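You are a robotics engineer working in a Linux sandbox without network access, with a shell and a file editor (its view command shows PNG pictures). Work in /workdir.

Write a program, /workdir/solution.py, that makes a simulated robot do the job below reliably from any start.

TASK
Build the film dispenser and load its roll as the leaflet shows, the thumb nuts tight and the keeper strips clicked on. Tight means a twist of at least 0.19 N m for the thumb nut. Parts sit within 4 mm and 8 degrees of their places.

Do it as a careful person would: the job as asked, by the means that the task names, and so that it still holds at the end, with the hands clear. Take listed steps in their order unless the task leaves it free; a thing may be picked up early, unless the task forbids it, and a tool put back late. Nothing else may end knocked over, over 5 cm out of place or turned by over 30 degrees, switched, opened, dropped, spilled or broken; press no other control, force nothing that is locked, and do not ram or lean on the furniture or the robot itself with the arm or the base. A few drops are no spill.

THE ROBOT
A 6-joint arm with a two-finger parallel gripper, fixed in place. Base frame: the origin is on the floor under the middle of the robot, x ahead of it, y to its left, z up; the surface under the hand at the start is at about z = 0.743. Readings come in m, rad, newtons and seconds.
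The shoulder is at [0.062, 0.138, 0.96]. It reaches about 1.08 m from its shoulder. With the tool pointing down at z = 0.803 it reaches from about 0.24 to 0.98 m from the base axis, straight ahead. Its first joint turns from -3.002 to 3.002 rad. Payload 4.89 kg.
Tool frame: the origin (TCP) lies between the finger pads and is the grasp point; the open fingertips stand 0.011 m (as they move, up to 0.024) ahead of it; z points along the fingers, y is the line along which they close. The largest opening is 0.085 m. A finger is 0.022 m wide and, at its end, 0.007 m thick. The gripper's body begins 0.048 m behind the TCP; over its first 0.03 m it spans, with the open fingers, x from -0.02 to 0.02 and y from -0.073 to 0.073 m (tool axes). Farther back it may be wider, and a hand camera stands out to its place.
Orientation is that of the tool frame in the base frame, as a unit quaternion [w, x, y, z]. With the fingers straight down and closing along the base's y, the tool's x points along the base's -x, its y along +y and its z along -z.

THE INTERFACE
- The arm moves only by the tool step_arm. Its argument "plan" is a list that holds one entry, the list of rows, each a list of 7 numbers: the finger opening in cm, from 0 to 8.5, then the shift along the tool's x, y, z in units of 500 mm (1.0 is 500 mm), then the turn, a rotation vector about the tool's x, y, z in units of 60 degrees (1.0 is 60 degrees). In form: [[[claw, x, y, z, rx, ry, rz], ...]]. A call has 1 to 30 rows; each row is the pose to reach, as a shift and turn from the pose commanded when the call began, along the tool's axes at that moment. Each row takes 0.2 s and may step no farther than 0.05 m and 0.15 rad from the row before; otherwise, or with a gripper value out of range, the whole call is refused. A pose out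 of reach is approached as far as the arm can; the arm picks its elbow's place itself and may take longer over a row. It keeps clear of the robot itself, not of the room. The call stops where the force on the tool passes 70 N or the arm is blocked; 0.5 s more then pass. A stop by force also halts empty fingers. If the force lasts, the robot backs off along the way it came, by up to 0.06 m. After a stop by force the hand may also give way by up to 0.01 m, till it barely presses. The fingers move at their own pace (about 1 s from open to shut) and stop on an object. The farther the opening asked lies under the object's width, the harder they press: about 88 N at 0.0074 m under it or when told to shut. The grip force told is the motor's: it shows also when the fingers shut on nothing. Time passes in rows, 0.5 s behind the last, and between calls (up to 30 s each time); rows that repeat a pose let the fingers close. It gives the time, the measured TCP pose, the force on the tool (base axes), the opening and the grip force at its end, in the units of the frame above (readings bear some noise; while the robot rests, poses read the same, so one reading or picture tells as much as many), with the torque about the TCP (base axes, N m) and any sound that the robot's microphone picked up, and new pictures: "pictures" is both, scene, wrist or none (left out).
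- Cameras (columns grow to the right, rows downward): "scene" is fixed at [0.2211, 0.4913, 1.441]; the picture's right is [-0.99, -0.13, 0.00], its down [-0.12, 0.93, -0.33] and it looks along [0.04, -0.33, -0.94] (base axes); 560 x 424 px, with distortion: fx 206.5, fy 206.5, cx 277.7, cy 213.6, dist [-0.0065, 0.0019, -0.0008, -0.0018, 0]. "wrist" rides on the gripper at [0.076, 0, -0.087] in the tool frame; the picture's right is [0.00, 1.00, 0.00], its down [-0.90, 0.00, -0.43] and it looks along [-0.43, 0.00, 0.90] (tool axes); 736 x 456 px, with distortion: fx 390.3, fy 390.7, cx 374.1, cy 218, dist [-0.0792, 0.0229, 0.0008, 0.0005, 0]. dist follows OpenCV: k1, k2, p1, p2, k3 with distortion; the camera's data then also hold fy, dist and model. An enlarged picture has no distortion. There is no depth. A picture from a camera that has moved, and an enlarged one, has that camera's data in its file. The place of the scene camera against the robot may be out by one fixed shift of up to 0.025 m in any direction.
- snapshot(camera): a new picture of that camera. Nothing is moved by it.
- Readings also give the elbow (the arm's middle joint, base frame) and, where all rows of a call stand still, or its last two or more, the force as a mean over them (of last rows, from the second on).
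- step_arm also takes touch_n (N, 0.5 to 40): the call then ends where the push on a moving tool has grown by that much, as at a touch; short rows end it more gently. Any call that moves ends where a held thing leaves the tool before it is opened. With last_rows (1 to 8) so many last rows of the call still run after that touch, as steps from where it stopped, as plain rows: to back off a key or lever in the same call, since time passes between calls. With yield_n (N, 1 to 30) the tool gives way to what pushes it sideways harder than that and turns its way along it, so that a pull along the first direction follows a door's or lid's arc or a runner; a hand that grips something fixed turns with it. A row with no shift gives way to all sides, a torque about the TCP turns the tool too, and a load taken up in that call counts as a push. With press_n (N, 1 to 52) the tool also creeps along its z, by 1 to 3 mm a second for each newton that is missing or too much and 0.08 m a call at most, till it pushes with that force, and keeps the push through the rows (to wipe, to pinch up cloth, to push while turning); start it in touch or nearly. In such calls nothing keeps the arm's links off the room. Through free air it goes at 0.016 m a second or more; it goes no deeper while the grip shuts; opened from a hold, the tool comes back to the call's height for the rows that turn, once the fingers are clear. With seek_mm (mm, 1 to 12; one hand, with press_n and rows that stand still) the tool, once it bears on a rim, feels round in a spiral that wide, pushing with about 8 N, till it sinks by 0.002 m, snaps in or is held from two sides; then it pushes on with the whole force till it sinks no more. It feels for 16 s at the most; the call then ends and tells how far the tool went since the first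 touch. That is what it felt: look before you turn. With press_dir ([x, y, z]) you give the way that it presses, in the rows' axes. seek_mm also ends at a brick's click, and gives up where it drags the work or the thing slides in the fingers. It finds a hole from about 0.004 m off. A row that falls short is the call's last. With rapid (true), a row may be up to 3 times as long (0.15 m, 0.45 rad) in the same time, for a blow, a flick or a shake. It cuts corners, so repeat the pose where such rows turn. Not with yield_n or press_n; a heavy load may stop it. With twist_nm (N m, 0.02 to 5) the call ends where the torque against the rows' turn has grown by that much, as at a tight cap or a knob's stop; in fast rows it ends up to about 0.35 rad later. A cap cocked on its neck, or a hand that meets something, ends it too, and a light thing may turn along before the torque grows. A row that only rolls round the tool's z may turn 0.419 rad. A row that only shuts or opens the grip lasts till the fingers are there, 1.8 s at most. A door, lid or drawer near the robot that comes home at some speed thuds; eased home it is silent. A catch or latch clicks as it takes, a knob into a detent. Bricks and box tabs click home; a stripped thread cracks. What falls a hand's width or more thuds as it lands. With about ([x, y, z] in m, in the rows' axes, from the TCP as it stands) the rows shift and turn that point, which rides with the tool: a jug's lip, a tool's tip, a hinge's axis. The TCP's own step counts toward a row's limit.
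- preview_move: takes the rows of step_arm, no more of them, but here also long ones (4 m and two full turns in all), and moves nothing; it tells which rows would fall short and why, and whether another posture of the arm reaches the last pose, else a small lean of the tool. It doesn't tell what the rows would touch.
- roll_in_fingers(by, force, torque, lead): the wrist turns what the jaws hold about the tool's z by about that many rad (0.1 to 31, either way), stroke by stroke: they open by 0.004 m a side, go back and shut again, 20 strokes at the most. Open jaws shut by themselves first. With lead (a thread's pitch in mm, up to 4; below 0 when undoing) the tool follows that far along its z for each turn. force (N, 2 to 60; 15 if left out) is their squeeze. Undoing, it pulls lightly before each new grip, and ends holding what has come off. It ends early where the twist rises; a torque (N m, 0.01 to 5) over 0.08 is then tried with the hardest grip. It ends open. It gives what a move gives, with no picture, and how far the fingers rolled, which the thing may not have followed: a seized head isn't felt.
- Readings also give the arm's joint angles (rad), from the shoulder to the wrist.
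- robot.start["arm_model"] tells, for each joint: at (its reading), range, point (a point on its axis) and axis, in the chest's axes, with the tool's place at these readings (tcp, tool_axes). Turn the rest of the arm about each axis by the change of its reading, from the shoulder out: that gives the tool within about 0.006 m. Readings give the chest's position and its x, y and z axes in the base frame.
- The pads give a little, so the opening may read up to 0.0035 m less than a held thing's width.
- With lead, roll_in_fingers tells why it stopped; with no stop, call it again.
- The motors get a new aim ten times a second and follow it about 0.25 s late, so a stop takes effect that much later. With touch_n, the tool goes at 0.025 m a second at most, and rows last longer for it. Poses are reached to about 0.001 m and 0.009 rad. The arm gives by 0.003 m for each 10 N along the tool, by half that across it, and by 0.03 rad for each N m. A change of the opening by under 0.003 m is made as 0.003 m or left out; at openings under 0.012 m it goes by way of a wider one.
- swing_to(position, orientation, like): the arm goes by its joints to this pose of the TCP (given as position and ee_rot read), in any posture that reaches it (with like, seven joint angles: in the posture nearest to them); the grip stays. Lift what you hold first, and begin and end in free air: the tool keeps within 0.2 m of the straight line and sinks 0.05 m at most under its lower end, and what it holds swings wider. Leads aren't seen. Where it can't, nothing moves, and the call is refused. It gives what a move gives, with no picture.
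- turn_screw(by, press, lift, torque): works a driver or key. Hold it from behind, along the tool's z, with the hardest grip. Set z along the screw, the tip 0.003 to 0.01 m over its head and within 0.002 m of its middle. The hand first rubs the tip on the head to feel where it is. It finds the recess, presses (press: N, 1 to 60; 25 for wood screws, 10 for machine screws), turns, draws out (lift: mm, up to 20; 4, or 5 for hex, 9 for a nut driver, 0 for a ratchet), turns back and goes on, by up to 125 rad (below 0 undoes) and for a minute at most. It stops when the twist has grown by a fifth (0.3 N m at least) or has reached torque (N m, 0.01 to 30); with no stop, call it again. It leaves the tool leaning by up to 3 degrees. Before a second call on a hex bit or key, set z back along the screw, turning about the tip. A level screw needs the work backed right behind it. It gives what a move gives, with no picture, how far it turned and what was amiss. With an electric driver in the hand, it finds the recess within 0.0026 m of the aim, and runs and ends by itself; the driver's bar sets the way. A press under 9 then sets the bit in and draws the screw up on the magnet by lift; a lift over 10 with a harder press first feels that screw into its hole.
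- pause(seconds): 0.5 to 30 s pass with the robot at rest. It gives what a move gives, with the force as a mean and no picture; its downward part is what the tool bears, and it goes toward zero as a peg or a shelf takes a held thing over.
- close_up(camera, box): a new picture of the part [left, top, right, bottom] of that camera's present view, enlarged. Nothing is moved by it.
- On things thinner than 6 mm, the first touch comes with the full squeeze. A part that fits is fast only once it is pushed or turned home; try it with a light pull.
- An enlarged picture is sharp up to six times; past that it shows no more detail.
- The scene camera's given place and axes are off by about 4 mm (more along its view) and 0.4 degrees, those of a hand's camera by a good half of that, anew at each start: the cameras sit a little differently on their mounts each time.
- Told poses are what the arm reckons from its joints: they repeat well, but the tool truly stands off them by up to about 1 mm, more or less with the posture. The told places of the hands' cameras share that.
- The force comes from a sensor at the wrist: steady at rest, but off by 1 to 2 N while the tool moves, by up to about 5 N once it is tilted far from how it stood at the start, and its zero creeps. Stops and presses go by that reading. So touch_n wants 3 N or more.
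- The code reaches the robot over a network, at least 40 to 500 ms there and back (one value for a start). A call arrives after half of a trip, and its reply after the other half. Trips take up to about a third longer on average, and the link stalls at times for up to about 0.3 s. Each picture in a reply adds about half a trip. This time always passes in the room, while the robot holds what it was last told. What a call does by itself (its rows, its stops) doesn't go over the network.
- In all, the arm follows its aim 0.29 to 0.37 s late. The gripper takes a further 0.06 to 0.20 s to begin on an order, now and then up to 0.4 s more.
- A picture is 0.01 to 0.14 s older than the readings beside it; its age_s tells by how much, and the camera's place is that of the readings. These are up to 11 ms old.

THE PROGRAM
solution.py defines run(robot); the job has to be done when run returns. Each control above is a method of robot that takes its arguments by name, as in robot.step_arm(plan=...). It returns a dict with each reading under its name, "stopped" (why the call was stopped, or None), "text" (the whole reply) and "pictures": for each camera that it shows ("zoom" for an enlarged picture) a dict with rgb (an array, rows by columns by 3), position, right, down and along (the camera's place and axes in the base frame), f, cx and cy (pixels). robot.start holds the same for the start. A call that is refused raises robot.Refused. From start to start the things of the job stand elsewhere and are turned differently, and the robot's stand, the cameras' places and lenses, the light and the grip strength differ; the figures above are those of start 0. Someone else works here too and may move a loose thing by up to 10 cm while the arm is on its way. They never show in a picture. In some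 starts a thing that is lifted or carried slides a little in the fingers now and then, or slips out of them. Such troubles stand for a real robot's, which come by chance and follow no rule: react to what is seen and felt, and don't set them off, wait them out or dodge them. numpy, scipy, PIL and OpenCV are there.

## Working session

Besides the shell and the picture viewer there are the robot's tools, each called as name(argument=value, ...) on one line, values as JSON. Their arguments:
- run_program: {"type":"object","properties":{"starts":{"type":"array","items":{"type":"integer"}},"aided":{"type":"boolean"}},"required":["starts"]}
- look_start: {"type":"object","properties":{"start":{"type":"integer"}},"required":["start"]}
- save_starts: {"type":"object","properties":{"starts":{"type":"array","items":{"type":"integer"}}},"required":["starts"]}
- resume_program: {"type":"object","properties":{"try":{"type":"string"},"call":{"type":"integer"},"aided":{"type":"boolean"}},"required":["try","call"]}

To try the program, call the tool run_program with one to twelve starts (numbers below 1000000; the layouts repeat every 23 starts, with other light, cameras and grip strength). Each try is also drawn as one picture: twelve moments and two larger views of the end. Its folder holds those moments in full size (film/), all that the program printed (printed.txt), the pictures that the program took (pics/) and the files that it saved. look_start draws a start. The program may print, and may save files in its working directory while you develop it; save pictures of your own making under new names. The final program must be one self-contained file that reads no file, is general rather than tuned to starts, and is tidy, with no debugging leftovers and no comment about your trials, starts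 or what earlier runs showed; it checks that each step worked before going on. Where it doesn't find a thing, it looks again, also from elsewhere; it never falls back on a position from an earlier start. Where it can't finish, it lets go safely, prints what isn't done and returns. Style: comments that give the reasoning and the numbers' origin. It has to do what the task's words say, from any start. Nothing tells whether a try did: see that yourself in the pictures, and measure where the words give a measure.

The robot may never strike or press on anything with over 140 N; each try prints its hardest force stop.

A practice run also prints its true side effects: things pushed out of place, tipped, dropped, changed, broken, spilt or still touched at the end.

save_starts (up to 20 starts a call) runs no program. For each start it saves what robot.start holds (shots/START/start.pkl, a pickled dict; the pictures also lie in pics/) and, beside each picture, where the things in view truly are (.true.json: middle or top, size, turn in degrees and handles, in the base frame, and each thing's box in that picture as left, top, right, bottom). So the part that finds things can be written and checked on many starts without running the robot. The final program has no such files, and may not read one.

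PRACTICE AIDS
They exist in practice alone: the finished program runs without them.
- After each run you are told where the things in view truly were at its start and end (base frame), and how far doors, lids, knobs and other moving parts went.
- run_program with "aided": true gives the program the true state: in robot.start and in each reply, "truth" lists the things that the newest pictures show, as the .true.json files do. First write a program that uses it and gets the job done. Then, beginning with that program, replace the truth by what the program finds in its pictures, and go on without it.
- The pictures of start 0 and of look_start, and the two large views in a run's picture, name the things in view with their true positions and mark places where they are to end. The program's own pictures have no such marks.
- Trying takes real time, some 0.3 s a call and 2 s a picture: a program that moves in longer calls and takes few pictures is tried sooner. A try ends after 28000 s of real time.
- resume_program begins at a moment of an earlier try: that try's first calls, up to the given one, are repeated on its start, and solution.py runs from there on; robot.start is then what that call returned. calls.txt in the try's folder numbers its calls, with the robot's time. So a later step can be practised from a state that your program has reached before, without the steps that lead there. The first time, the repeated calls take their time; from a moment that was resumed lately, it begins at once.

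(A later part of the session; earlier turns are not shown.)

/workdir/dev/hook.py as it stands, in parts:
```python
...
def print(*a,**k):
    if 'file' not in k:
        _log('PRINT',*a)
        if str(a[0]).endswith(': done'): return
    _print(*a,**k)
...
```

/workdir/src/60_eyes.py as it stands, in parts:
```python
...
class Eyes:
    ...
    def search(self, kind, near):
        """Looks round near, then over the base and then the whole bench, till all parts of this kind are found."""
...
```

run_program(starts=[247,244,231,235,240,238,239,241], aided=true)

```text
start 247: the program ran to its end; ended at 1330 s after 689 calls; force stops 0; side effects: none; picture: runs/042_start247/film.png
truly, at the start (base frame, m): dispenser base middle [0.648, 0.358, 0.757], turned -38.0 degrees; side cheek middle [0.519, 0.567, 0.765], turned -31.0 degrees; side cheek middle [0.417, 0.665, 0.765], turned 48.0 degrees; cradle roller middle [0.885, 0.151, 0.763], turned -39.0 degrees; guide bar middle [0.764, 0.059, 0.748], turned -58.0 degrees; cradle roller middle [0.92, 0.194, 0.763], turned -39.0 degrees; guide bar middle [0.853, 0.11, 0.757], turned -39.0 degrees; narrow film roll middle [0.991, 0.373, 0.764], turned 141.0 degrees; dish post middle [0.296, 0.542, 0.761], turned -59.0 degrees; cup dish middle [0.384, 0.444, 0.753], turned -41.0 degrees; thumb nut middle [0.659, 0.552, 0.75], turned -150.0 degrees; thumb nut middle [0.353, 0.586, 0.75], turned 47.0 degrees; thumb nut middle [0.259, 0.675, 0.75], turned 57.0 degrees; thumb nut middle [0.541, 0.693, 0.75], turned -100.0 degrees; keeper strip middle [0.47, 0.315, 0.748], turned 50.0 degrees; keeper strip middle [0.462, 0.268, 0.748], turned 47.0 degrees
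truly, at the end (base frame, m): dispenser base middle [0.65, 0.375, 0.757], turned -55.0 degrees; side cheek middle [0.614, 0.499, 0.776], turned 125.0 degrees; side cheek middle [0.754, 0.297, 0.776], turned -55.0 degrees; guide bar middle [0.639, 0.367, 0.785], turned 124.0 degrees; cradle roller middle [0.666, 0.386, 0.779], turned -56.0 degrees; guide bar middle [0.728, 0.429, 0.785], turned -55.0 degrees; narrow film roll middle [0.684, 0.398, 0.806], turned 125.0 degrees; dish post middle [0.589, 0.333, 0.772], turned -100.0 degrees; cup dish middle [0.589, 0.332, 0.797], turned -66.0 degrees; thumb nut middle [0.79, 0.305, 0.767], turned -115.0 degrees; thumb nut middle [0.733, 0.265, 0.767], turned 59.0 degrees; thumb nut middle [0.576, 0.492, 0.767], turned 87.0 degrees; thumb nut middle [0.633, 0.531, 0.767], turned -80.0 degrees; keeper strip middle [0.737, 0.321, 0.801], turned 125.0 degrees; keeper strip middle [0.63, 0.476, 0.801], turned 125.0 degrees; leaflet middle [0.813, 0.664, 0.878], turned -39.0 degrees
right cheek: the cheek has been moved
The dispenser is built and loaded.
calls 689 clock 1330.4 wall 1147 cpu 110

start 244: the program ran to its end; ended at 1329 s after 728 calls; force stops 0; side effects: none; picture: runs/042_start244/film.png
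truly, at the start (base frame, m): dispenser base middle [0.668, 0.339, 0.747], turned -40.0 degrees; side cheek middle [0.504, 0.474, 0.754], turned 142.0 degrees; side cheek middle [0.428, 0.718, 0.754], turned 20.0 degrees; cradle roller middle [0.981, 0.041, 0.751], turned 130.0 degrees; guide bar middle [0.786, 0.178, 0.738], turned 44.0 degrees; cradle roller middle [0.967, 0.162, 0.754], turned -36.0 degrees; guide bar middle [0.815, 0.008, 0.738], turned 156.0 degrees; narrow film roll middle [1.072, 0.273, 0.757], turned -152.0 degrees; dish post middle [0.303, 0.461, 0.75], turned 115.0 degrees; cup dish middle [0.396, 0.386, 0.743], turned -138.0 degrees; thumb nut middle [0.567, 0.563, 0.74], turned -88.0 degrees; thumb nut middle [0.367, 0.598, 0.74], turned 116.0 degrees; thumb nut middle [0.436, 0.568, 0.74], turned 14.0 degrees; thumb nut middle [0.313, 0.525, 0.74], turned 102.0 degrees; keeper strip middle [0.505, 0.25, 0.738], turned 44.0 degrees; keeper strip middle [0.639, 0.134, 0.738], turned 52.0 degrees
truly, at the end (base frame, m): dispenser base middle [0.666, 0.338, 0.747], turned -40.0 degrees; side cheek middle [0.599, 0.446, 0.765], turned 140.0 degrees; side cheek middle [0.784, 0.292, 0.765], turned -40.0 degrees; cradle roller middle [0.677, 0.352, 0.768], turned 140.0 degrees; guide bar middle [0.659, 0.327, 0.774], turned -40.0 degrees; cradle roller middle [0.705, 0.385, 0.768], turned -40.0 degrees; guide bar middle [0.726, 0.409, 0.774], turned 140.0 degrees; narrow film roll middle [0.69, 0.37, 0.795], turned 140.0 degrees; dish post middle [0.62, 0.282, 0.761], turned 88.0 degrees; cup dish middle [0.62, 0.282, 0.786], turned -148.0 degrees; thumb nut middle [0.774, 0.256, 0.756], turned -154.0 degrees; thumb nut middle [0.817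, 0.308, 0.756], turned 58.0 degrees; thumb nut middle [0.609, 0.481, 0.756], turned -25.0 degrees; thumb nut middle [0.565, 0.429, 0.756], turned 61.0 degrees; keeper strip middle [0.763, 0.31, 0.79], turned 140.0 degrees; keeper strip middle [0.621, 0.428, 0.79], turned 140.0 degrees
left cheek: the cheek has been moved
left keeper: the keeper slipped out of the fingers
The dispenser is built and loaded.
calls 728 clock 1328.5 wall 1204 cpu 119

start 231: the program ran to its end; ended at 1625 s after 692 calls; force stops 0; side effects: none; picture: runs/042_start231/film.png
truly, at the start (base frame, m): dispenser base middle [0.599, 0.331, 0.748], turned -48.0 degrees; side cheek middle [0.472, 0.55, 0.755], turned 124.0 degrees; side cheek middle [0.429, 0.728, 0.755], turned -137.0 degrees; cradle roller middle [0.795, 0.115, 0.754], turned -45.0 degrees; guide bar middle [0.646, 0.031, 0.739], turned 126.0 degrees; cradle roller middle [0.884, 0.105, 0.753], turned -43.0 degrees; guide bar middle [0.776, 0.043, 0.749], turned -63.0 degrees; narrow film roll middle [0.935, 0.27, 0.758], turned 27.0 degrees; dish post middle [0.169, 0.606, 0.751], turned 145.0 degrees; cup dish middle [0.294, 0.535, 0.744], turned 40.0 degrees; thumb nut middle [0.303, 0.423, 0.741], turned 65.0 degrees; thumb nut middle [0.385, 0.595, 0.741], turned 141.0 degrees; thumb nut middle [0.36, 0.65, 0.741], turned -81.0 degrees; thumb nut middle [0.424, 0.438, 0.741], turned 121.0 degrees; keeper strip middle [0.367, 0.292, 0.739], turned 43.0 degrees; keeper strip middle [0.511, 0.169, 0.739], turned -130.0 degrees
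truly, at the end (base frame, m): dispenser base middle [0.604, 0.334, 0.748], turned -48.0 degrees; side cheek middle [0.553, 0.451, 0.766], turned 132.0 degrees; side cheek middle [0.714, 0.272, 0.766], turned -48.0 degrees; cradle roller middle [0.617, 0.347, 0.769], turned -48.0 degrees; guide bar middle [0.673, 0.397, 0.775], turned 132.0 degrees; cradle roller middle [0.65, 0.376, 0.769], turned -48.0 degrees; guide bar middle [0.595, 0.326, 0.775], turned -48.0 degrees; narrow film roll middle [0.634, 0.361, 0.796], turned -48.0 degrees; dish post middle [0.55, 0.285, 0.762], turned 95.0 degrees; cup dish middle [0.549, 0.285, 0.787], turned -9.0 degrees; thumb nut middle [0.568, 0.484, 0.757], turned -65.0 degrees; thumb nut middle [0.517, 0.439, 0.757], turned 20.0 degrees; thumb nut middle [0.749, 0.283, 0.757], turned 106.0 degrees; thumb nut middle [0.699, 0.237, 0.757], turned 10.0 degrees; keeper strip middle [0.695, 0.292, 0.791], turned 132.0 degrees; keeper strip middle [0.571, 0.43, 0.791], turned -48.0 degrees
The dispenser is built and loaded.
calls 692 clock 1624.7 wall 1421 cpu 105

start 235: the program ran to its end; ended at 1438 s after 697 calls; force stops 0; side effects: none; picture: runs/042_start235/film.png
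truly, at the start (base frame, m): dispenser base middle [0.704, 0.384, 0.748], turned -35.0 degrees; side cheek middle [0.519, 0.621, 0.755], turned 133.0 degrees; side cheek middle [0.655, 0.78, 0.755], turned 104.0 degrees; cradle roller middle [0.964, 0.192, 0.753], turned -37.0 degrees; guide bar middle [0.891, 0.024, 0.738], turned 124.0 degrees; cradle roller middle [0.996, 0.235, 0.753], turned -37.0 degrees; guide bar middle [0.935, 0.153, 0.747], turned -37.0 degrees; narrow film roll middle [1.049, 0.362, 0.758], turned -119.0 degrees; dish post middle [0.345, 0.533, 0.751], turned -139.0 degrees; cup dish middle [0.391, 0.467, 0.743], turned 46.0 degrees; thumb nut middle [0.309, 0.707, 0.74], turned -73.0 degrees; thumb nut middle [0.313, 0.613, 0.74], turned -116.0 degrees; thumb nut middle [0.43, 0.386, 0.74], turned 175.0 degrees; thumb nut middle [0.39, 0.568, 0.74], turned 45.0 degrees; keeper strip middle [0.575, 0.561, 0.738], turned 147.0 degrees; keeper strip middle [0.622, 0.249, 0.738], turned 53.0 degrees
truly, at the end (base frame, m): dispenser base middle [0.703, 0.383, 0.748], turned -35.0 degrees; side cheek middle [0.623, 0.489, 0.766], turned 145.0 degrees; side cheek middle [0.83, 0.346, 0.766], turned -35.0 degrees; cradle roller middle [0.739, 0.436, 0.769], turned -35.0 degrees; guide bar middle [0.695, 0.372, 0.776], turned 145.0 degrees; cradle roller middle [0.714, 0.398, 0.769], turned -35.0 degrees; guide bar middle [0.758, 0.462, 0.776], turned -35.0 degrees; narrow film roll middle [0.727, 0.417, 0.797], turned 145.0 degrees; dish post middle [0.659, 0.321, 0.762], turned -174.0 degrees; cup dish middle [0.659, 0.321, 0.788], turned 11.0 degrees; thumb nut middle [0.631, 0.526, 0.757], turned -166.0 degrees; thumb nut middle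 [0.822, 0.307, 0.757], turned 118.0 degrees; thumb nut middle [0.59, 0.468, 0.757], turned 101.0 degrees; thumb nut middle [0.862, 0.365, 0.757], turned -58.0 degrees; keeper strip middle [0.647, 0.472, 0.792], turned 145.0 degrees; keeper strip middle [0.805, 0.362, 0.792], turned 145.0 degrees
The dispenser is built and loaded.
calls 697 clock 1438.0 wall 1196 cpu 104

start 240: the program ran to its end; ended at 1473 s after 719 calls; force stops 0; side effects: none; picture: runs/042_start240/film.png
truly, at the start (base frame, m): dispenser base middle [0.731, 0.51, 0.761], turned 134.0 degrees; side cheek middle [0.579, 0.736, 0.769], turned 138.0 degrees; side cheek middle [0.515, 0.89, 0.769], turned -48.0 degrees; cradle roller middle [0.897, 0.246, 0.766], turned -44.0 degrees; guide bar middle [0.826, 0.173, 0.76], turned -44.0 degrees; cradle roller middle [0.938, 0.288, 0.766], turned -44.0 degrees; guide bar middle [0.8, 0.117, 0.751], turned 138.0 degrees; narrow film roll middle [1.05, 0.28, 0.776], turned 144.0 degrees; dish post middle [0.579, 0.638, 0.764], turned -70.0 degrees; cup dish middle [0.408, 0.573, 0.757], turned 164.0 degrees; thumb nut middle [0.352, 0.761, 0.753], turned 148.0 degrees; thumb nut middle [0.364, 0.684, 0.753], turned 29.0 degrees; thumb nut middle [0.276, 0.667, 0.753], turned -27.0 degrees; thumb nut middle [0.457, 0.436, 0.753], turned 1.0 degrees; keeper strip middle [0.518, 0.457, 0.751], turned 43.0 degrees; keeper strip middle [0.595, 0.332, 0.751], turned 164.0 degrees
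truly, at the end (base frame, m): dispenser base middle [0.729, 0.509, 0.761], turned 133.0 degrees; side cheek middle [0.788, 0.385, 0.78], turned -46.0 degrees; side cheek middle [0.61, 0.574, 0.78], turned 134.0 degrees; cradle roller middle [0.682, 0.464, 0.783], turned -47.0 degrees; guide bar middle [0.741, 0.518, 0.79], turned -47.0 degrees; cradle roller middle [0.716, 0.496, 0.783], turned -47.0 degrees; guide bar middle [0.658, 0.44, 0.79], turned 133.0 degrees; narrow film roll middle [0.699, 0.48, 0.812], turned -47.0 degrees; dish post middle [0.786, 0.563, 0.776], turned -177.0 degrees; cup dish middle [0.786, 0.562, 0.803], turned 178.0 degrees; thumb nut middle [0.772, 0.349, 0.771], turned -24.0 degrees; thumb nut middle [0.826, 0.399, 0.771], turned -141.0 degrees; thumb nut middle [0.625, 0.61, 0.771], turned -163.0 degrees; thumb nut middle [0.572, 0.56, 0.771], turned -109.0 degrees; keeper strip middle [0.631, 0.552, 0.807], turned 133.0 degrees; keeper strip middle [0.767, 0.407, 0.807], turned 134.0 degrees
front left nut: the nut slipped out of the fingers
The dispenser is built and loaded.
calls 719 clock 1473.3 wall 1209 cpu 127

start 238: the program ran to its end; ended at 1317 s after 703 calls; force stops 0; side effects: none; picture: runs/042_start238/film.png
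truly, at the start (base frame, m): dispenser base middle [0.634, 0.362, 0.759], turned -47.0 degrees; side cheek middle [0.414, 0.622, 0.766], turned 40.0 degrees; side cheek middle [0.424, 0.751, 0.766], turned 41.0 degrees; cradle roller middle [0.86, 0.129, 0.764], turned -41.0 degrees; guide bar middle [0.802, -0.005, 0.749], turned -17.0 degrees; cradle roller middle [0.896, 0.171, 0.764], turned -41.0 degrees; guide bar middle [0.827, 0.09, 0.759], turned -41.0 degrees; narrow film roll middle [1.016, 0.316, 0.765], turned 116.0 degrees; dish post middle [0.317, 0.573, 0.762], turned 93.0 degrees; cup dish middle [0.314, 0.416, 0.755], turned 161.0 degrees; thumb nut middle [0.543, 0.693, 0.752], turned 32.0 degrees; thumb nut middle [0.209, 0.601, 0.752], turned 54.0 degrees; thumb nut middle [0.232, 0.642, 0.752], turned -37.0 degrees; thumb nut middle [0.483, 0.526, 0.752], turned -139.0 degrees; keeper strip middle [0.436, 0.32, 0.749], turned 32.0 degrees; keeper strip middle [0.562, 0.2, 0.749], turned 30.0 degrees
truly, at the end (base frame, m): dispenser base middle [0.645, 0.366, 0.759], turned -48.0 degrees; side cheek middle [0.592, 0.483, 0.777], turned 132.0 degrees; side cheek middle [0.756, 0.304, 0.777], turned -47.0 degrees; cradle roller middle [0.691, 0.407, 0.78], turned -47.0 degrees; guide bar middle [0.713, 0.429, 0.786], turned -47.0 degrees; cradle roller middle [0.658, 0.378, 0.78], turned -47.0 degrees; guide bar middle [0.636, 0.356, 0.786], turned -47.0 degrees; narrow film roll middle [0.674, 0.393, 0.807], turned -47.0 degrees; dish post middle [0.59, 0.316, 0.773], turned 45.0 degrees; cup dish middle [0.59, 0.315, 0.798], turned 128.0 degrees; thumb nut middle [0.607, 0.516, 0.768], turned -31.0 degrees; thumb nut middle [0.791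, 0.315, 0.768], turned -43.0 degrees; thumb nut middle [0.556, 0.47, 0.768], turned -155.0 degrees; thumb nut middle [0.741, 0.269, 0.768], turned 104.0 degrees; keeper strip middle [0.737, 0.325, 0.802], turned 133.0 degrees; keeper strip middle [0.611, 0.462, 0.802], turned 133.0 degrees
The dispenser is built and loaded.
calls 703 clock 1316.8 wall 1164 cpu 103

start 239: the program ran to its end; ended at 1336 s after 737 calls; force stops 0; side effects: none; picture: runs/042_start239/film.png
truly, at the start (base frame, m): dispenser base middle [0.666, 0.344, 0.753], turned 123.0 degrees; side cheek middle [0.552, 0.547, 0.76], turned 141.0 degrees; side cheek middle [0.396, 0.687, 0.76], turned -47.0 degrees; cradle roller middle [0.807, 0.105, 0.759], turned -50.0 degrees; guide bar middle [0.612, 0.125, 0.744], turned -54.0 degrees; cradle roller middle [0.852, 0.143, 0.759], turned -50.0 degrees; guide bar middle [0.798, -0.067, 0.744], turned -155.0 degrees; narrow film roll middle [1.006, 0.307, 0.759], turned -174.0 degrees; dish post middle [0.302, 0.509, 0.756], turned 38.0 degrees; cup dish middle [0.345, 0.444, 0.749], turned 162.0 degrees; thumb nut middle [0.264, 0.677, 0.747], turned -25.0 degrees; thumb nut middle [0.432, 0.807, 0.747], turned -67.0 degrees; thumb nut middle [0.436, 0.484, 0.747], turned -89.0 degrees; thumb nut middle [0.296, 0.572, 0.747], turned -66.0 degrees; keeper strip middle [0.483, 0.313, 0.744], turned 38.0 degrees; keeper strip middle [0.615, 0.152, 0.744], turned 35.0 degrees
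truly, at the end (base frame, m): dispenser base middle [0.665, 0.344, 0.753], turned 123.0 degrees; side cheek middle [0.571, 0.42, 0.77], turned 123.0 degrees; side cheek middle [0.696, 0.227, 0.77], turned -57.0 degrees; cradle roller middle [0.617, 0.312, 0.773], turned -57.0 degrees; guide bar middle [0.676, 0.351, 0.779], turned 123.0 degrees; cradle roller middle [0.651, 0.334, 0.773], turned -57.0 degrees; guide bar middle [0.592, 0.296, 0.779], turned 123.0 degrees; narrow film roll middle [0.634, 0.324, 0.799], turned 123.0 degrees; dish post middle [0.725, 0.382, 0.767], turned 10.0 degrees; cup dish middle [0.725, 0.382, 0.791], turned 136.0 degrees; thumb nut middle [0.677, 0.197, 0.762], turned 143.0 degrees; thumb nut middle [0.732, 0.233, 0.762], turned 91.0 degrees; thumb nut middle [0.591, 0.45, 0.762], turned 117.0 degrees; thumb nut middle [0.537, 0.415, 0.762], turned 130.0 degrees; keeper strip middle [0.586, 0.398, 0.794], turned 123.0 degrees; keeper strip middle [0.682, 0.25, 0.794], turned 123.0 degrees
The dispenser is built and loaded.
calls 737 clock 1335.9 wall 1175 cpu 112

start 241: the program ran to its end; ended at 1690 s after 706 calls; force stops 0; side effects: none; picture: runs/042_start241/film.png
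truly, at the start (base frame, m): dispenser base middle [0.698, 0.249, 0.752], turned -39.0 degrees; side cheek middle [0.636, 0.495, 0.759], turned -49.0 degrees; side cheek middle [0.399, 0.666, 0.759], turned 110.0 degrees; cradle roller middle [0.855, -0.001, 0.758], turned -56.0 degrees; guide bar middle [0.775, -0.056, 0.753], turned -56.0 degrees; cradle roller middle [0.901, 0.03, 0.758], turned -56.0 degrees; guide bar middle [0.813, -0.03, 0.753], turned -56.0 degrees; narrow film roll middle [0.994, 0.128, 0.761], turned -112.0 degrees; dish post middle [0.533, 0.59, 0.755], turned -91.0 degrees; cup dish middle [0.34, 0.362, 0.748], turned -7.0 degrees; thumb nut middle [0.499, 0.43, 0.746], turned -103.0 degrees; thumb nut middle [0.455, 0.403, 0.746], turned 129.0 degrees; thumb nut middle [0.544, 0.382, 0.746], turned -143.0 degrees; thumb nut middle [0.312, 0.526, 0.746], turned 110.0 degrees; keeper strip middle [0.454, 0.245, 0.743], turned 41.0 degrees; keeper strip middle [0.552, 0.12, 0.743], turned -121.0 degrees
truly, at the end (base frame, m): dispenser base middle [0.704, 0.25, 0.752], turned -40.0 degrees; side cheek middle [0.641, 0.351, 0.769], turned 140.0 degrees; side cheek middle [0.814, 0.205, 0.769], turned -40.0 degrees; cradle roller middle [0.741, 0.293, 0.772], turned -40.0 degrees; guide bar middle [0.697, 0.24, 0.778], turned -40.0 degrees; cradle roller middle [0.715, 0.262, 0.772], turned -40.0 degrees; guide bar middle [0.761, 0.316, 0.778], turned -40.0 degrees; narrow film roll middle [0.728, 0.278, 0.797], turned 140.0 degrees; dish post middle [0.66, 0.197, 0.765], turned -131.0 degrees; cup dish middle [0.659, 0.197, 0.789], turned -33.0 degrees; thumb nut middle [0.651, 0.384, 0.761], turned -129.0 degrees; thumb nut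 middle [0.61, 0.335, 0.761], turned 96.0 degrees; thumb nut middle [0.845, 0.22, 0.761], turned 179.0 degrees; thumb nut middle [0.804, 0.171, 0.761], turned 46.0 degrees; keeper strip middle [0.794, 0.222, 0.792], turned 140.0 degrees; keeper strip middle [0.661, 0.334, 0.792], turned -40.0 degrees
The dispenser is built and loaded.
calls 706 clock 1689.7 wall 1421 cpu 109
```

```bash
cd /workdir; cat dev/m5.py; grep -n "base_turn\|press_n\|twist_nm\|PRINT\|locate_base" runs/042_start247/log.txt | sed -n 8,75p | cut -c1-190
```

```text
import re,glob,sys,numpy as np
for f in sorted(glob.glob(sys.argv[1]+'/log.txt')):
    seq=[];out=[];z=[]
    for l in open(f):
        m=re.search(r"step_arm \{'press_n': (\d+)\} \[\s*\S+\s+\S+\s+([\d.]+)\s*\].*Mz (\S+) w (\S+)",l)
        if m and float(m[4])>0.015: seq.append(float(m[3])); z.append(float(m[2]))
        elif seq and 'fit' not in l: out.append(' '.join('%d'%round(100*v) for v in seq)+' dz%.1f'%(z[0]-z[-1])); seq=[];z=[]
    print(f.split('/')[1],' | '.join(out)[:700])
54:[114 195s] PRINT right cheek: done
65:[130 221s]   fit locate_base base 0.91/0.96 n 563 [-2.  -2.6  0.   0.   0.   4.2] err [-1.8  1.2  0.9] tilt 0 pic [130]
69:[134 225s]   fit locate_base base 0.93/0.97 n 562 [-0.2  0.2  0.   0.   0.  -0.8] err [-1.9  1.5  0.9] tilt 0 pic [134]
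74:[147 248s]    step_arm {'twist_nm': 0.2} [587.8 504.8 788.3] F [ 0.5 -0.1  0.1] Mz 0.01 w 0.0265 25.8 []
75:[148 253s]    step_arm {'twist_nm': 0.12, 'press_n': 6} [588.4 505.7 787.4] F [ 1.3 -1.1  5.1] Mz 0.02 w 0.0265 26.0 []
76:[149 259s]    step_arm {'twist_nm': 0.2} [587.2 505.6 786.5] F [0.4 0.2 0. ] Mz 0.03 w 0.0265 26.0 []
77:[150 264s]    step_arm {'twist_nm': 0.12, 'press_n': 6} [588.  505.3 785.6] F [-1.1 -0.3  5.6] Mz 0.01 w 0.0265 25.8 []
78:[151 270s]    step_arm {'twist_nm': 0.2} [587.6 505.8 787. ] F [ 0.4  0.6 -0.2] Mz -0.01 w 0.0265 25.6 []
79:[152 275s]    step_arm {'twist_nm': 0.12, 'press_n': 6} [587.8 505.1 785.7] F [-1.4 -0.5  5.1] Mz 0.01 w 0.0265 25.3 []
80:[153 281s]    step_arm {'twist_nm': 0.2} [587.5 505.4 787. ] F [ 0.   1.1 -0.4] Mz 0.04 w 0.0265 27.7 []
81:[154 286s]    step_arm {'twist_nm': 0.12, 'press_n': 6} [588.  505.4 785.6] F [-1.  -0.5  5.4] Mz 0.01 w 0.0265 26.8 []
82:[155 292s]    step_arm {'twist_nm': 0.2} [587.4 505.7 787. ] F [-0.3  1.  -0.6] Mz 0.01 w 0.0265 27.9 []
83:[156 297s]    step_arm {'twist_nm': 0.12, 'press_n': 6} [588.1 505.3 785.7] F [-1.2 -0.3  7.1] Mz 0.04 w 0.0265 27.9 []
84:[157 303s]    step_arm {'twist_nm': 0.2} [587.9 505.4 787.5] F [-1.2  0.8 -0.6] Mz 0.01 w 0.0265 27.2 []
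85:[158 308s]    step_arm {'twist_nm': 0.12, 'press_n': 6} [588.1 504.9 786.2] F [-1.4 -1.   4.7] Mz 0.01 w 0.0265 25.5 []
86:[159 314s]    step_arm {'twist_nm': 0.2} [587.2 505.4 786.8] F [ 0.   0.1 -0.7] Mz 0.0 w 0.0261 25.2 []
87:[160 320s]    step_arm {'twist_nm': 0.12, 'press_n': 6} [587.8 505.5 785.8] F [ 0.4 -0.2  0. ] Mz 0.0 w 0.0257 22.8 ['stopped in row 22: the torque grew by the amount asked; the commanded
88:[161 324s]    step_arm {'twist_nm': 0.2} [587.9 505.6 788.4] F [ 0.  -0.1  0.5] Mz 0.05 w 0.0261 68.4 []
89:[162 326s]    step_arm {'press_n': 23.94} [589.  506.5 788.4] F [-1.6 -1.9 23.1] Mz 0.24 w 0.0261 68.9 []
90:[163 326s]   fit base_turn base 0.83/0.94 n 734 [ -0.2   2.5   0.    0.    0.  -16. ] err [-2.8  0.6  0.9] tilt 0 pic [163]
91:[164 328s]    step_arm {'press_n': 23.94} [589.1 506.7 788.3] F [-1.8 -1.2 22.3] Mz 0.21 w 0.0261 68.6 []
92:[165 328s]   fit base_turn base 0.83/0.96 n 631 [ 0.1  0.4  0.   0.   0.  -0. ] err [-2.5 -0.1  0.9] tilt 0 pic [165]
93:[166 330s]    step_arm {'press_n': 23.94} [589.3 506.8 788.3] F [-1.8 -0.2 22.5] Mz 0.26 w 0.0261 68.8 []
94:[167 330s]   fit base_turn base 0.86/0.98 n 796 [ 0.1  0.1  0.   0.   0.  -1.5] err [-2.6 -0.2  0.9] tilt 0 pic [167]
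95:[168 332s]    step_arm {'press_n': 23.94} [589.5 506.8 788.2] F [-2.7  0.2 24.6] Mz 0.32 w 0.0261 68.6 []
96:[169 332s]   fit base_turn base 0.82/0.95 n 758 [ 0.4  0.4  0.   0.   0.  -2.8] err [-2.3 -0.2  0.9] tilt 0 pic [169]
97:[170 334s]    step_arm {'press_n': 23.94} [590.1 506.7 788.1] F [-0.4 -0.1 24.3] Mz 0.4 w 0.0261 69.1 []
98:[171 334s]   fit base_turn base 0.84/0.95 n 734 [ 0.1  0.2  0.   0.   0.  -9.2] err [-2.4  0.3  0.9] tilt 0 pic [171]
99:[172 336s]    step_arm {'press_n': 23.94} [590.  506.7 788. ] F [ 0.9  0.2 22.5] Mz 0.49 w 0.0261 68.6 []
100:[173 336s]   fit base_turn base 0.84/0.94 n 724 [-0.3  0.2  0.   0.   0.  -0.3] err [-2.6  0.7  0.9] tilt 0 pic [173]
101:[174 337s]    step_arm {'press_n': 23.94} [589.8 506.9 787.9] F [-2.8  0.2 23.8] Mz 0.13 w 0.0261 68.3 []
102:[175 337s]   fit base_turn base 0.84/0.94 n 719 [ -0.2  -0.1   0.    0.    0.  -59.7] err [-2.5  0.5  1. ] tilt 0 pic [175]
104:[182 349s]    step_arm {'press_n': 4} [587.1 505.5 798.6] F [-1.2 -0.7  6. ] Mz 0.0 w 0.0 81.1 []
106:[186 354s]   fit locate_base base 0.84/0.90 n 832 [-0.1  0.6  0.   0.   0.   0.4] err [-2.1  1.   1. ] tilt 0 pic [186]
109:[186 354s] PRINT rear left nut: done
119:[207 388s]   fit locate_base base 0.86/0.97 n 471 [ 0.6  0.   0.   0.   0.  -2.9] err [-1.6  0.6  1. ] tilt 0 pic [207]
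124:[220 410s]    step_arm {'twist_nm': 0.2} [542.5 458.8 788.3] F [ 0.5 -0.5  0. ] Mz 0.0 w 0.0261 16.0 []
125:[221 415s]    step_arm {'twist_nm': 0.12, 'press_n': 6} [543.1 459.8 787.3] F [-0.5  0.9  5.3] Mz 0.03 w 0.0257 15.9 []
126:[222 421s]    step_arm {'twist_nm': 0.2} [542.1 459.1 787.5] F [ 0.1  1.4 -0.4] Mz 0.03 w 0.0257 17.7 []
127:[223 426s]    step_arm {'twist_nm': 0.12, 'press_n': 6} [542.6 458.8 786.4] F [-1.5 -0.8  5.8] Mz 0.04 w 0.0257 17.8 []
128:[224 432s]    step_arm {'twist_nm': 0.2} [542.5 459.2 787.8] F [0.5 1.  0.1] Mz 0.02 w 0.0261 20.1 []
129:[225 437s]    step_arm {'twist_nm': 0.12, 'press_n': 6} [542.4 459.2 786.8] F [-0.6  0.1  4. ] Mz 0.04 w 0.0257 19.4 []
130:[226 442s]    step_arm {'twist_nm': 0.2} [542.5 459.4 788.2] F [-0.7 -0.5  1.7] Mz 0.02 w 0.0261 25.2 []
131:[227 447s]    step_arm {'twist_nm': 0.12, 'press_n': 6} [542.8 459.4 787. ] F [ 0.9 -1.5  6. ] Mz 0.04 w 0.0261 24.0 []
132:[228 453s]    step_arm {'twist_nm': 0.2} [542.4 459.5 788.1] F [-0.2 -0.1 -0.4] Mz 0.03 w 0.0261 24.3 []
133:[229 458s]    step_arm {'twist_nm': 0.12, 'press_n': 6} [542.6 458.5 786.7] F [-1.4 -1.   6.2] Mz 0.04 w 0.0261 24.0 []
134:[230 464s]    step_arm {'twist_nm': 0.2} [541.6 459.2 787.9] F [-0.2  0.1 -0.5] Mz 0.04 w 0.0261 24.5 []
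135:[231 469s]    step_arm {'twist_nm': 0.12, 'press_n': 6} [542.3 459.9 786.6] F [-0.1  0.8  5.3] Mz 0.04 w 0.0261 23.1 []
136:[232 475s]    step_arm {'twist_nm': 0.2} [542.1 459.7 787.4] F [-0.3 -0.5 -0.7] Mz 0.03 w 0.0261 25.6 []
137:[233 481s]    step_arm {'twist_nm': 0.12, 'press_n': 6} [542.2 459.5 785.8] F [ 0.9 -0.7 -0.4] Mz -0.16 w 0.0257 24.4 ['stopped in row 22: the torque grew by the amount asked; the comman
138:[234 485s]    step_arm {'twist_nm': 0.2} [542.4 459.8 788.7] F [ 0.6  0.4 -0.8] Mz 0.11 w 0.0265 64.3 []
139:[235 487s]    step_arm {'press_n': 22.505} [543.4 460.3 788.6] F [-2.7 -1.5 22.7] Mz 0.25 w 0.0265 64.8 []
140:[236 487s]   fit base_turn base 0.84/0.96 n 545 [ -1.8   2.3   0.    0.    0.  -11. ] err [-2.4 -0.5  1. ] tilt 0 pic [236]
141:[237 489s]    step_arm {'press_n': 22.505} [543.3 460.4 788.5] F [-2.2 -0.8 21.7] Mz 0.22 w 0.0265 64.7 []
142:[238 489s]   fit base_turn base 0.88/0.96 n 543 [-0.1  0.   0.   0.   0.  -1.7] err [-2.6 -0.5  1. ] tilt 0 pic [238]
143:[239 491s]    step_arm {'press_n': 22.505} [543.4 460.5 788.3] F [-0.9 -1.1 21.4] Mz 0.25 w 0.0265 64.6 []
144:[240 491s]   fit base_turn base 0.87/0.95 n 489 [ 0.1 -0.   0.   0.   0.  -0.6] err [-2.6 -0.7  1. ] tilt 0 pic [240]
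145:[241 493s]    step_arm {'press_n': 22.505} [543.5 461.2 787.7] F [-2.  -1.8 21.9] Mz 0.14 w 0.0265 64.1 []
146:[242 493s]   fit base_turn base 0.81/0.97 n 603 [-0.3  0.3  0.   0.   0.  -5.9] err [-3.2 -0.8  1. ] tilt 0 pic [242]
147:[243 494s]    step_arm {'press_n': 22.505} [543.5 461.1 786.8] F [-3.  -2.2 24.6] Mz 0.14 w 0.0265 62.9 []
148:[244 494s]   fit base_turn base 0.81/0.97 n 595 [0.1 0.2 0.  0.  0.  2.4] err [-2.7 -0.6  1. ] tilt 0 pic [244]
149:[245 496s]    step_arm {'press_n': 22.505} [543.4 460.7 786.3] F [-1.9 -0.6 22.2] Mz 0.0 w 0.0261 60.9 []
150:[246 496s]   fit base_turn base 0.85/0.97 n 564 [ 0.2  0.6  0.   0.   0.  -0.5] err [-2.2 -0.3  1. ] tilt 0 pic [246]
151:[247 498s]    step_arm {'press_n': 22.505} [543.4 460.9 785.7] F [-2.  -1.2 21.4] Mz 0.18 w 0.0257 59.7 []
152:[248 498s]   fit base_turn base 0.76/0.96 n 556 [-0.1  0.1  0.   0.   0.  -0.5] err [-2.2 -0.2  1. ] tilt 0 pic [248]
153:[249 500s]    step_arm {'press_n': 22.505} [543.4 461.  785.2] F [-2.9 -1.7 24.2] Mz 0.29 w 0.0257 59.6 []
154:[250 500s]   fit base_turn base 0.87/0.97 n 550 [0.1 0.4 0.  0.  0.  0.7] err [-1.8  0.1  1. ] tilt 0 pic [250]
155:[251 502s]    step_arm {'press_n': 22.505} [543.5 461.  784.9] F [-1.5  0.9 21.9] Mz 0.41 w 0.0261 59.9 []
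```

```bash
cd /workdir; cat > dev/m5.py <<'E'
import re,glob,sys,numpy as np
for f in sorted(glob.glob(sys.argv[1]+'/log.txt')):
    seq=[];out=[];z=[];bt=0
    for l in open(f):
        m=re.search(r"step_arm \{'press_n': ([\d.]+)\} \[\s*\S+\s+\S+\s+([\d.]+)\s*\].*Mz (\S+) w (\S+)",l)
        if m and float(m[4])>0.019 and float(m[1]) not in (8,14): seq.append(float(m[3])); z.append(float(m[2]))
        elif 'base_turn' in l: bt+=float(re.search(r"n \d+ \[(.*?)\]",l)[1].split()[-1])
        elif seq and 'fit' not in l: out.append(' '.join('%d'%round(100*v) for v in seq)+' dz%.1f b%.0f'%(z[0]-z[-1],bt*0.0573)); seq=[];z=[];bt=0
    print(f.split('/')[1],' | '.join(out)[:700])
E
python3 dev/m5.py 'runs/042*'; grep -h "feel" runs/042*/log.txt | awk '{print $NF}' | tr '\n' ' '
```

```text
042_start231 6 10 11 6 9 19 18 22 28 34 32 45 39 50 dz3.3 b-0 | 5 13 14 24 23 27 37 34 35 25 dz1.7 b-0 | 22 15 2 9 20 29 38 32 36 45 54 dz3.3 b0 | 28 32 36 42 39 38 21 dz1.9 b0
042_start235 13 21 4 33 38 34 46 63 63 dz1.4 b-0 | 17 26 30 -1 15 11 43 dz1.7 b0 | 22 17 22 41 12 42 6 66 dz1.7 b0 | 24 15 17 35 28 55 55 47 dz1.6 b-0
042_start238 0 10 5 0 33 40 5 15 50 40 dz0.7 b-1 | -8 13 -3 21 4 8 29 9 3 71 34 36 74 67 dz2.1 b-1 | -4 12 8 21 14 21 48 42 48 58 16 dz1.3 b0 | 4 -7 18 -5 31 13 49 23 64 29 27 dz1.9 b0
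042_start239 5 5 19 20 26 30 31 27 22 25 dz2.8 b-0 | 1 6 9 10 2 3 9 10 22 22 32 34 42 34 38 dz3.5 b-0 | 11 8 2 17 23 30 29 32 36 27 24 dz3.6 b0 | 29 26 27 28 41 34 32 dz1.4 b0
042_start240 0 12 6 17 36 51 53 25 60 43 dz1.3 b-0 | 5 13 35 38 48 49 64 58 dz0.8 b-0 | 30 48 49 58 33 72 dz0.8 b0 | 6 2 14 34 42 36 19 39 49 dz1.7 b0
042_start241 3 5 15 9 18 21 25 33 41 46 28 34 dz1.2 b-1 | 23 28 20 35 30 26 43 dz1.2 b-1 | 12 10 13 20 35 36 27 24 38 dz1.0 b0 | 11 14 20 6 16 21 18 48 28 51 52 64 dz1.2 b0
042_start244 8 14 12 17 25 33 25 21 16 23 dz1.2 b-0 | 7 10 12 20 24 26 34 26 14 17 dz1.2 b0 | 22 24 25 17 22 35 38 34 38 33 30 dz2.6 b0 | 9 13 13 25 35 32 35 49 30 dz0.6 b-0
042_start247 24 21 26 32 40 49 13 dz0.5 b-5 | 25 22 25 14 14 0 18 29 41 35 38 dz4.1 b-4 | 15 25 20 33 28 18 16 dz0.6 b-4 | 21 26 33 29 40 39 41 dz0.8 b-3
1.5 1.1 1.2 0.6 0.9 1.0 1.2 0.8 0.7 0.8 1.1 0.7 0.9 0.8 0.7 1.2 1.1 1.0 0.4 0.5 -1.1 0.3 0.2 1.1 0.8 1.3 0.6 0.9 0.2 0.5 0.8 0.3 0.5 0.7 0.7 1.5 0.3 0.7 1.5 1.6 
```

```bash
cd /workdir; cat dev/m2.py; python3 dev/m2.py 'runs/0[234]*' 2>&1 | tail -40
```

```text
import re,sys,glob,numpy as np
for f in sorted(sum((glob.glob(p+'/log.txt') for p in sys.argv[1:]),[])):
    L=open(f).read().split('\n')
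    for i,l in enumerate(L):
        if 'PRINT' in l and 'slipped' in l:
            j=max(k for k in range(i) if "touch_n': 6" in L[k]); p=lambda s:np.array(re.search(r'\} \[([^\]]*)\]',s)[1].split(),float); t=lambda s:np.array(re.match(r'\[(\d+) (\d+)s',s).groups(),int)
            k=max(k for k in range(i) if 'step_arm' in L[k])
            print(f.split('/')[1],l.split('PRINT')[1].split(':')[0],'calls,s',t(L[k])-t(L[j]),'moved',np.round(p(L[k])-p(L[j])),'left' in L[k])
031_start7  rear roller calls,s [0 0] moved [0. 0. 0.] False
031_start7  left keeper calls,s [0 0] moved [0. 0. 0.] False
036_start240  rear left nut calls,s [0 0] moved [0. 0. 0.] False
036_start240  front left nut calls,s [0 0] moved [0. 0. 0.] False
036_start240  front right nut calls,s [0 0] moved [0. 0. 0.] False
036_start240  rear roller calls,s [0 0] moved [0. 0. 0.] False
036_start240  front roller calls,s [0 0] moved [0. 0. 0.] False
036_start242  front left nut calls,s [0 0] moved [0. 0. 0.] False
036_start242  rear right nut calls,s [0 0] moved [0. 0. 0.] False
036_start242  rear roller calls,s [0 0] moved [0. 0. 0.] False
036_start242  front roller calls,s [0 0] moved [0. 0. 0.] False
036_start242  rear bar calls,s [0 0] moved [0. 0. 0.] False
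036_start242  left keeper calls,s [0 0] moved [0. 0. 0.] False
036_start242  right keeper calls,s [0 0] moved [0. 0. 0.] False
036_start242  film roll calls,s [0 0] moved [0. 0. 0.] False
036_start243  left cheek calls,s [13 22] moved [-111. -128.   27.] False
036_start243  front left nut calls,s [0 0] moved [0. 0. 0.] False
036_start243  rear roller calls,s [0 0] moved [0. 0. 0.] False
036_start243  rear bar calls,s [0 0] moved [0. 0. 0.] False
036_start243  left keeper calls,s [0 0] moved [0. 0. 0.] False
036_start244  right cheek calls,s [0 0] moved [0. 0. 0.] False
036_start244  rear roller calls,s [15 25] moved [-260.  227.   25.] False
036_start244  front roller calls,s [0 0] moved [0. 0. 0.] False
036_start244  rear bar calls,s [0 0] moved [0. 0. 0.] False
036_start244  left keeper calls,s [0 0] moved [0. 0. 0.] False
036_start244  post calls,s [0 0] moved [0. 0. 0.] False
036_start249  left cheek calls,s [0 0] moved [0. 0. 0.] False
036_start250  right cheek calls,s [0 0] moved [0. 0. 0.] False
036_start260  left cheek calls,s [0 0] moved [0. 0. 0.] False
036_start260  left cheek calls,s [ 5 10] moved [ 89. -64.  65.] True
036_start260  right cheek calls,s [0 0] moved [0. 0. 0.] False
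036_start260  rear right nut calls,s [0 0] moved [0. 0. 0.] False
036_start260  front right nut calls,s [ 4 11] moved [ 302. -109.   72.] True
036_start260  rear roller calls,s [0 0] moved [0. 0. 0.] False
036_start260  front roller calls,s [ 8 14] moved [-180.    8.   24.] True
036_start260  front bar calls,s [0 0] moved [0. 0. 0.] False
036_start260  film roll calls,s [0 0] moved [0. 0. 0.] False
036_start260  dish calls,s [0 0] moved [0. 0. 0.] False
042_start240  front left nut calls,s [4 8] moved [229.  79.  22.] True
042_start244  left keeper calls,s [4 6] moved [-35.  63.  34.] True
```

```bash
cd /workdir; cat src/30_parts.py
```

```text
# --------------------------------------------------------------------------
# The kit. Its parts keep their proportions, so the figures below, measured in
# close-ups, are millimetres for a base 300 mm long; the program measures the
# base and scales them. Each part's origin is in the middle of its underside,
# z up, but a rod (roller, bar, roll) has it in its centre. Long parts lie along x.
# --------------------------------------------------------------------------

# The plate stands on feet; y points to the rear, where the cheeks go.
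BASE = SimpleNamespace(half_length=149.85, half_width=103.9, underside=4.1, top=9.8, stud_x=126.6,
                       stud_row=36.7, stud_radius=2.85, stud_top=30.0, socket_y=-68.45,
                       socket_radius=13.95, socket_bore=8.8, socket_top=21.7)
# The wall stands on the foot's edge at -y. Each slot has a place along x and a floor.
CHEEK = SimpleNamespace(half_length=61.7, half_width=29.93, foot=4.2, wall=7.42, top=42.8, hole_x=31.75,
                        hole_y=14.05, hole_radius=3.43, roller_slot=19.65, roller_floor=20.2,
                        bar_slot=49.6, bar_floor=25.8, half_slot=4.3, chamfer=2.2)
NUT = SimpleNamespace(radius=11.8, top=16.7, collar_radius=7.5, collar=5.4, bore=3.2)
ROLLER = SimpleNamespace(radius=11.1, half_body=81.1, chamfer=1.1, pin_radius=3.8, half_length=90.6)
BAR = SimpleNamespace(radius=6.05, half_body=81.1, chamfer=1.3, pin_radius=3.8, half_length=90.6)
# The film roll's "pins" are the ends of its card core.
ROLL = SimpleNamespace(radius=21.0, half_body=73.7, chamfer=0.5, pin_radius=17.85, half_length=75.95)
# A keeper has a pocket underneath that takes the top of a cheek's wall.
KEEPER = SimpleNamespace(half_length=65.05, half_width=6.55, top=11.9, pocket=3.7)
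POST = SimpleNamespace(radius=8.4, shoulder=29.6, pin_radius=4.75, top=35.5)
DISH = SimpleNamespace(radius=35.55, inner=32.75, top=22.1, floor=5.4, hole=5.2)
RODS = {"roller": ROLLER, "bar": BAR, "roll": ROLL}

ROUND = ("nut", "post", "dish")
GREY_KINDS = ("nut", "bar", "keeper", "roll")


def stud_places():
    """The studs' feet on the base: rear left, rear right, front left, front right."""
    return [np.array([side * BASE.stud_x, BASE.stud_row + row * CHEEK.hole_x, BASE.top])
            for row in (1, -1) for side in (-1, 1)]


def base_shape():
    shape, x, y = Shape(), BASE.half_length, BASE.half_width
    shape.box((-x, -y, BASE.underside), (x, y, BASE.top))
    shape.frame(-x, x, -y, y, BASE.top)
    shape.frame(-x, x, -y, y, BASE.underside)
    for foot in stud_places():
        shape.tube(foot, 2, BASE.stud_radius, BASE.stud_top - BASE.top - 1)
        shape.ring((*foot[:2], BASE.stud_top), 2, BASE.stud_radius - 1)
    shape.tube((0, BASE.socket_y, BASE.top), 2, BASE.socket_radius, BASE.socket_top - BASE.top, BASE.socket_bore)
    shape.ring((0, BASE.socket_y, BASE.socket_top), 2, BASE.socket_radius)
    return shape


def cheek_shape():
    shape, c = Shape(), CHEEK
    x, y, face = c.half_length, c.half_width, c.wall - c.half_width
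    shape.box((-x, -y, 0), (x, y, c.foot))
    shape.frame(-x, x, face, y, c.foot)
    shape.frame(-x, x, -y, y, 0)
    slots = [(-c.bar_slot, c.bar_floor), (-c.roller_slot, c.roller_floor),
             (c.roller_slot, c.roller_floor), (c.bar_slot, c.bar_floor)]
    outline, left = [(-x, c.foot)], -x
    for middle, floor in [*slots, (x + c.half_slot, c.foot)]:
        right = middle - c.half_slot
        shape.box((left, -y, 0), (right, face, c.top - c.chamfer))
        shape.box((left + c.chamfer, -y, 0), (right - c.chamfer, face, c.top))
        outline += [(left, c.top - c.chamfer), (left + c.chamfer, c.top), (right - c.chamfer, c.top),
                    (right, c.top - c.chamfer), (right, floor)]
        left = middle + c.half_slot
        if left < x:
            shape.box((right - 1, -y, 0), (left + 1, face, floor))
            outline.append((left, floor))
    for side in (-y, face):
        shape.line(*[(along, side, up) for along, up in outline])
    for side in (-1, 1):
        shape.ring((side * c.hole_x, c.hole_y, c.foot), 2, c.hole_radius)
    return shape


def nut_shape():
    shape = Shape()
    shape.tube((0, 0, NUT.collar), 2, NUT.radius, NUT.top - NUT.collar, NUT.bore)
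    shape.tube((0, 0, 0), 2, NUT.collar_radius, NUT.collar, NUT.bore)
    for height, radius in ((NUT.top, NUT.radius), (NUT.top, NUT.bore), (NUT.collar, NUT.radius),
                           (0, NUT.collar_radius), (0, NUT.bore)):
        shape.ring((0, 0, height), 2, radius)
    return shape


def rod_shape(rod, ends_only=False):
    shape, straight = Shape(), rod.half_body - rod.chamfer
    shape.tube((-straight, 0, 0), 0, rod.radius, 2 * straight)
    if ends_only:
        shape.flanks = [(np.array([x, 0, 0]), 0, rod.radius, 8) for x in (-straight, straight - 8)]
    for side in (-1, 1):
        shape.tube((min(side * rod.half_body, side * rod.half_length), 0, 0), 0, rod.pin_radius,
                   rod.half_length - rod.half_body)
        shape.ring((side * rod.half_body, 0, 0), 0, rod.radius - rod.chamfer)
        shape.ring((side * rod.half_length, 0, 0), 0, rod.pin_radius - 0.5)
    return shape


def keeper_shape():
    shape, x, y = Shape(), KEEPER.half_length, KEEPER.half_width
    shape.box((-x, -y, 0), (x, y, KEEPER.top))
    for height in (0, KEEPER.top):
        shape.frame(-x, x, -y, y, height)
    for corner in ((x, y), (x, -y), (-x, y), (-x, -y)):
        shape.line((*corner, 0), (*corner, KEEPER.top))
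    return shape


def post_shape():
    shape = Shape()
    shape.tube((0, 0, 0), 2, POST.radius, POST.shoulder)
    shape.tube((0, 0, POST.shoulder), 2, POST.pin_radius, POST.top - POST.shoulder - 1.5)
    for height, radius in ((0, POST.radius), (POST.shoulder, POST.radius), (POST.top, POST.pin_radius - 1.2)):
        shape.ring((0, 0, height), 2, radius)
    return shape


def dish_shape():
    shape = Shape()
    shape.tube((0, 0, 0), 2, DISH.radius, DISH.top, DISH.inner)
    shape.tubes.append((np.zeros(3), 2, DISH.radius, DISH.floor, DISH.hole))
    for height, radius in ((0, DISH.radius), (DISH.top, DISH.radius), (DISH.top, DISH.inner),
                           (DISH.floor, DISH.inner), (DISH.floor, DISH.hole), (0, DISH.hole)):
        shape.ring((0, 0, height), 2, radius)
    return shape


def kit_shapes():
    return {"base": base_shape(), "cheek": cheek_shape(), "nut": nut_shape(), "keeper": keeper_shape(),
            "post": post_shape(), "dish": dish_shape(), **{kind: rod_shape(rod) for kind, rod in RODS.items()}}


SHAPES = kit_shapes()
ROD_ENDS = {kind: rod_shape(rod, ends_only=True) for kind, rod in RODS.items()}

# The ways a part can come to lie, the right way up first. A cheek may rest on the edges of its
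# foot and its wall, a nut on those of its collar and its knurl. A keeper's lies all look alike from above.
TENT = np.pi + np.arctan2(CHEEK.top - CHEEK.foot, 2 * CHEEK.half_width - CHEEK.wall)
ASKEW = np.arctan2(NUT.collar, NUT.radius - NUT.collar_radius)
LIES = {kind: [turn(x=tilt) for tilt in (0, *tilts)] for kind, tilts in {
    "cheek": (np.pi / 2, TENT), "nut": (ASKEW, np.pi / 2, np.pi), "post": (np.pi / 2,), "dish": (np.pi / 2, np.pi),
    **dict.fromkeys(("keeper", *RODS), ())}.items()}


def lying(kind, lie, scale):
    """The part lying that way on the plane z = 0, its middle over the origin."""
    body = Body(kind, lie, scale)
    return body.at(shift(*-body.middle[:2], -body.bounds[0][2]) @ lie)


def upright(part):
    return part.kind in RODS or part.pose[2, 2] > 0.9


class Step(collections.namedtuple("Step", "name kind place angle")):
    """A part's place on the base, in the kit's millimetres, and its turn there."""

    def seat(self, base):
        return Body(self.kind, base.pose @ shift(*np.array(self.place) * base.scale) @ turn(z=self.angle), base.scale)

    def holds(self, base, part):
        """Whether the part is in its seat, well within the task's 4 mm and 8 degrees. A nut may still be up on its stud."""
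        error = inverse(self.seat(base).pose) @ part.pose
        axes = (0,) if self.kind in RODS else (2,) if self.kind in ROUND else (0, 2)
        return (length(error[:2, 3]) < 3 * MM and -3 * MM < error[2, 3] < (10 if self.kind == "nut" else 3) * MM
                and upright(part) and all(abs(error[k, k]) > np.cos(5 * DEG) for k in axes))


def leaflet_steps():
    """The leaflet's steps in their order."""
    sides, rows = (("left", -1), ("right", 1)), (("rear", 1), ("front", -1))
    top, row = BASE.top, BASE.stud_row
    cheek_x = BASE.stud_x - CHEEK.hole_y
    wall_x = cheek_x - CHEEK.half_width + CHEEK.wall / 2
    roller_z, bar_z = top + CHEEK.roller_floor + ROLLER.pin_radius, top + CHEEK.bar_floor + BAR.pin_radius
    roll_z = roller_z + np.sqrt((ROLL.radius + ROLLER.radius) ** 2 - CHEEK.roller_slot ** 2)
    return [
        *(Step(f"{side} cheek", "cheek", (x * cheek_x, row, top), -x * np.pi / 2) for side, x in sides),
        *(Step(f"{end} {side} nut", "nut", (x * BASE.stud_x, row + y * CHEEK.hole_x, top + CHEEK.foot), 0)
          for side, x in sides for end, y in rows),
        *(Step(f"{end} roller", "roller", (0, row + y * CHEEK.roller_slot, roller_z), 0) for end, y in rows),
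        *(Step(f"{end} bar", "bar", (0, row + y * CHEEK.bar_slot, bar_z), 0) for end, y in rows),
        *(Step(f"{side} keeper", "keeper", (x * wall_x, row, top + CHEEK.top - KEEPER.pocket), np.pi / 2)
          for side, x in sides),
        Step("film roll", "roll", (0, row, roll_z), 0),
        Step("post", "post", (0, BASE.socket_y, top), 0),
        Step("dish", "dish", (0, BASE.socket_y, top + POST.shoulder), 0)]


STEPS = leaflet_steps()


def fingertip(opening):
    """How far the fingertips stand ahead of the TCP.

    The fingers swing on 57.5 mm links, from 11 mm ahead when open to 24 mm when shut."""
    return np.sqrt(0.0575 ** 2 - (opening / 2 - 0.0055) ** 2) - 0.033


@functools.lru_cache(maxsize=None)
def hand_shape(opening_mm, fingers_only=False):
    """The hand in the tool frame, in millimetres: pads, fingers, links, body and both cameras."""
    shape, pad, tip = Shape(), opening_mm / 2, fingertip(opening_mm * MM) / MM
    for side in (-1, 1):
        shape.box((-11, side * pad, tip - 38), (11, side * (pad + 7.5), tip))
        shape.box((-8, side * pad, tip - 38), (8, side * (pad + 11), tip - 4))
        shape.box((-8, side * pad, tip - 38), (8, side * (pad + 14), tip - 9))
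        shape.box((-14, side * (pad + 1), tip - 55), (14, side * (pad + 22), tip - 34))
        shape.box((-20, side * (pad + 1), -75), (20, side * (pad + 33), tip - 41))
    if not fingers_only:
        shape.box((-20, -62, -110), (20, 62, -48))
        shape.tube((0, 0, -300), 2, 45, 235)
        shape.box((0, -20, -125), (102, 20, -80))
        shape.box((-90, -22, -135), (0, 22, -80))
    return shape
```

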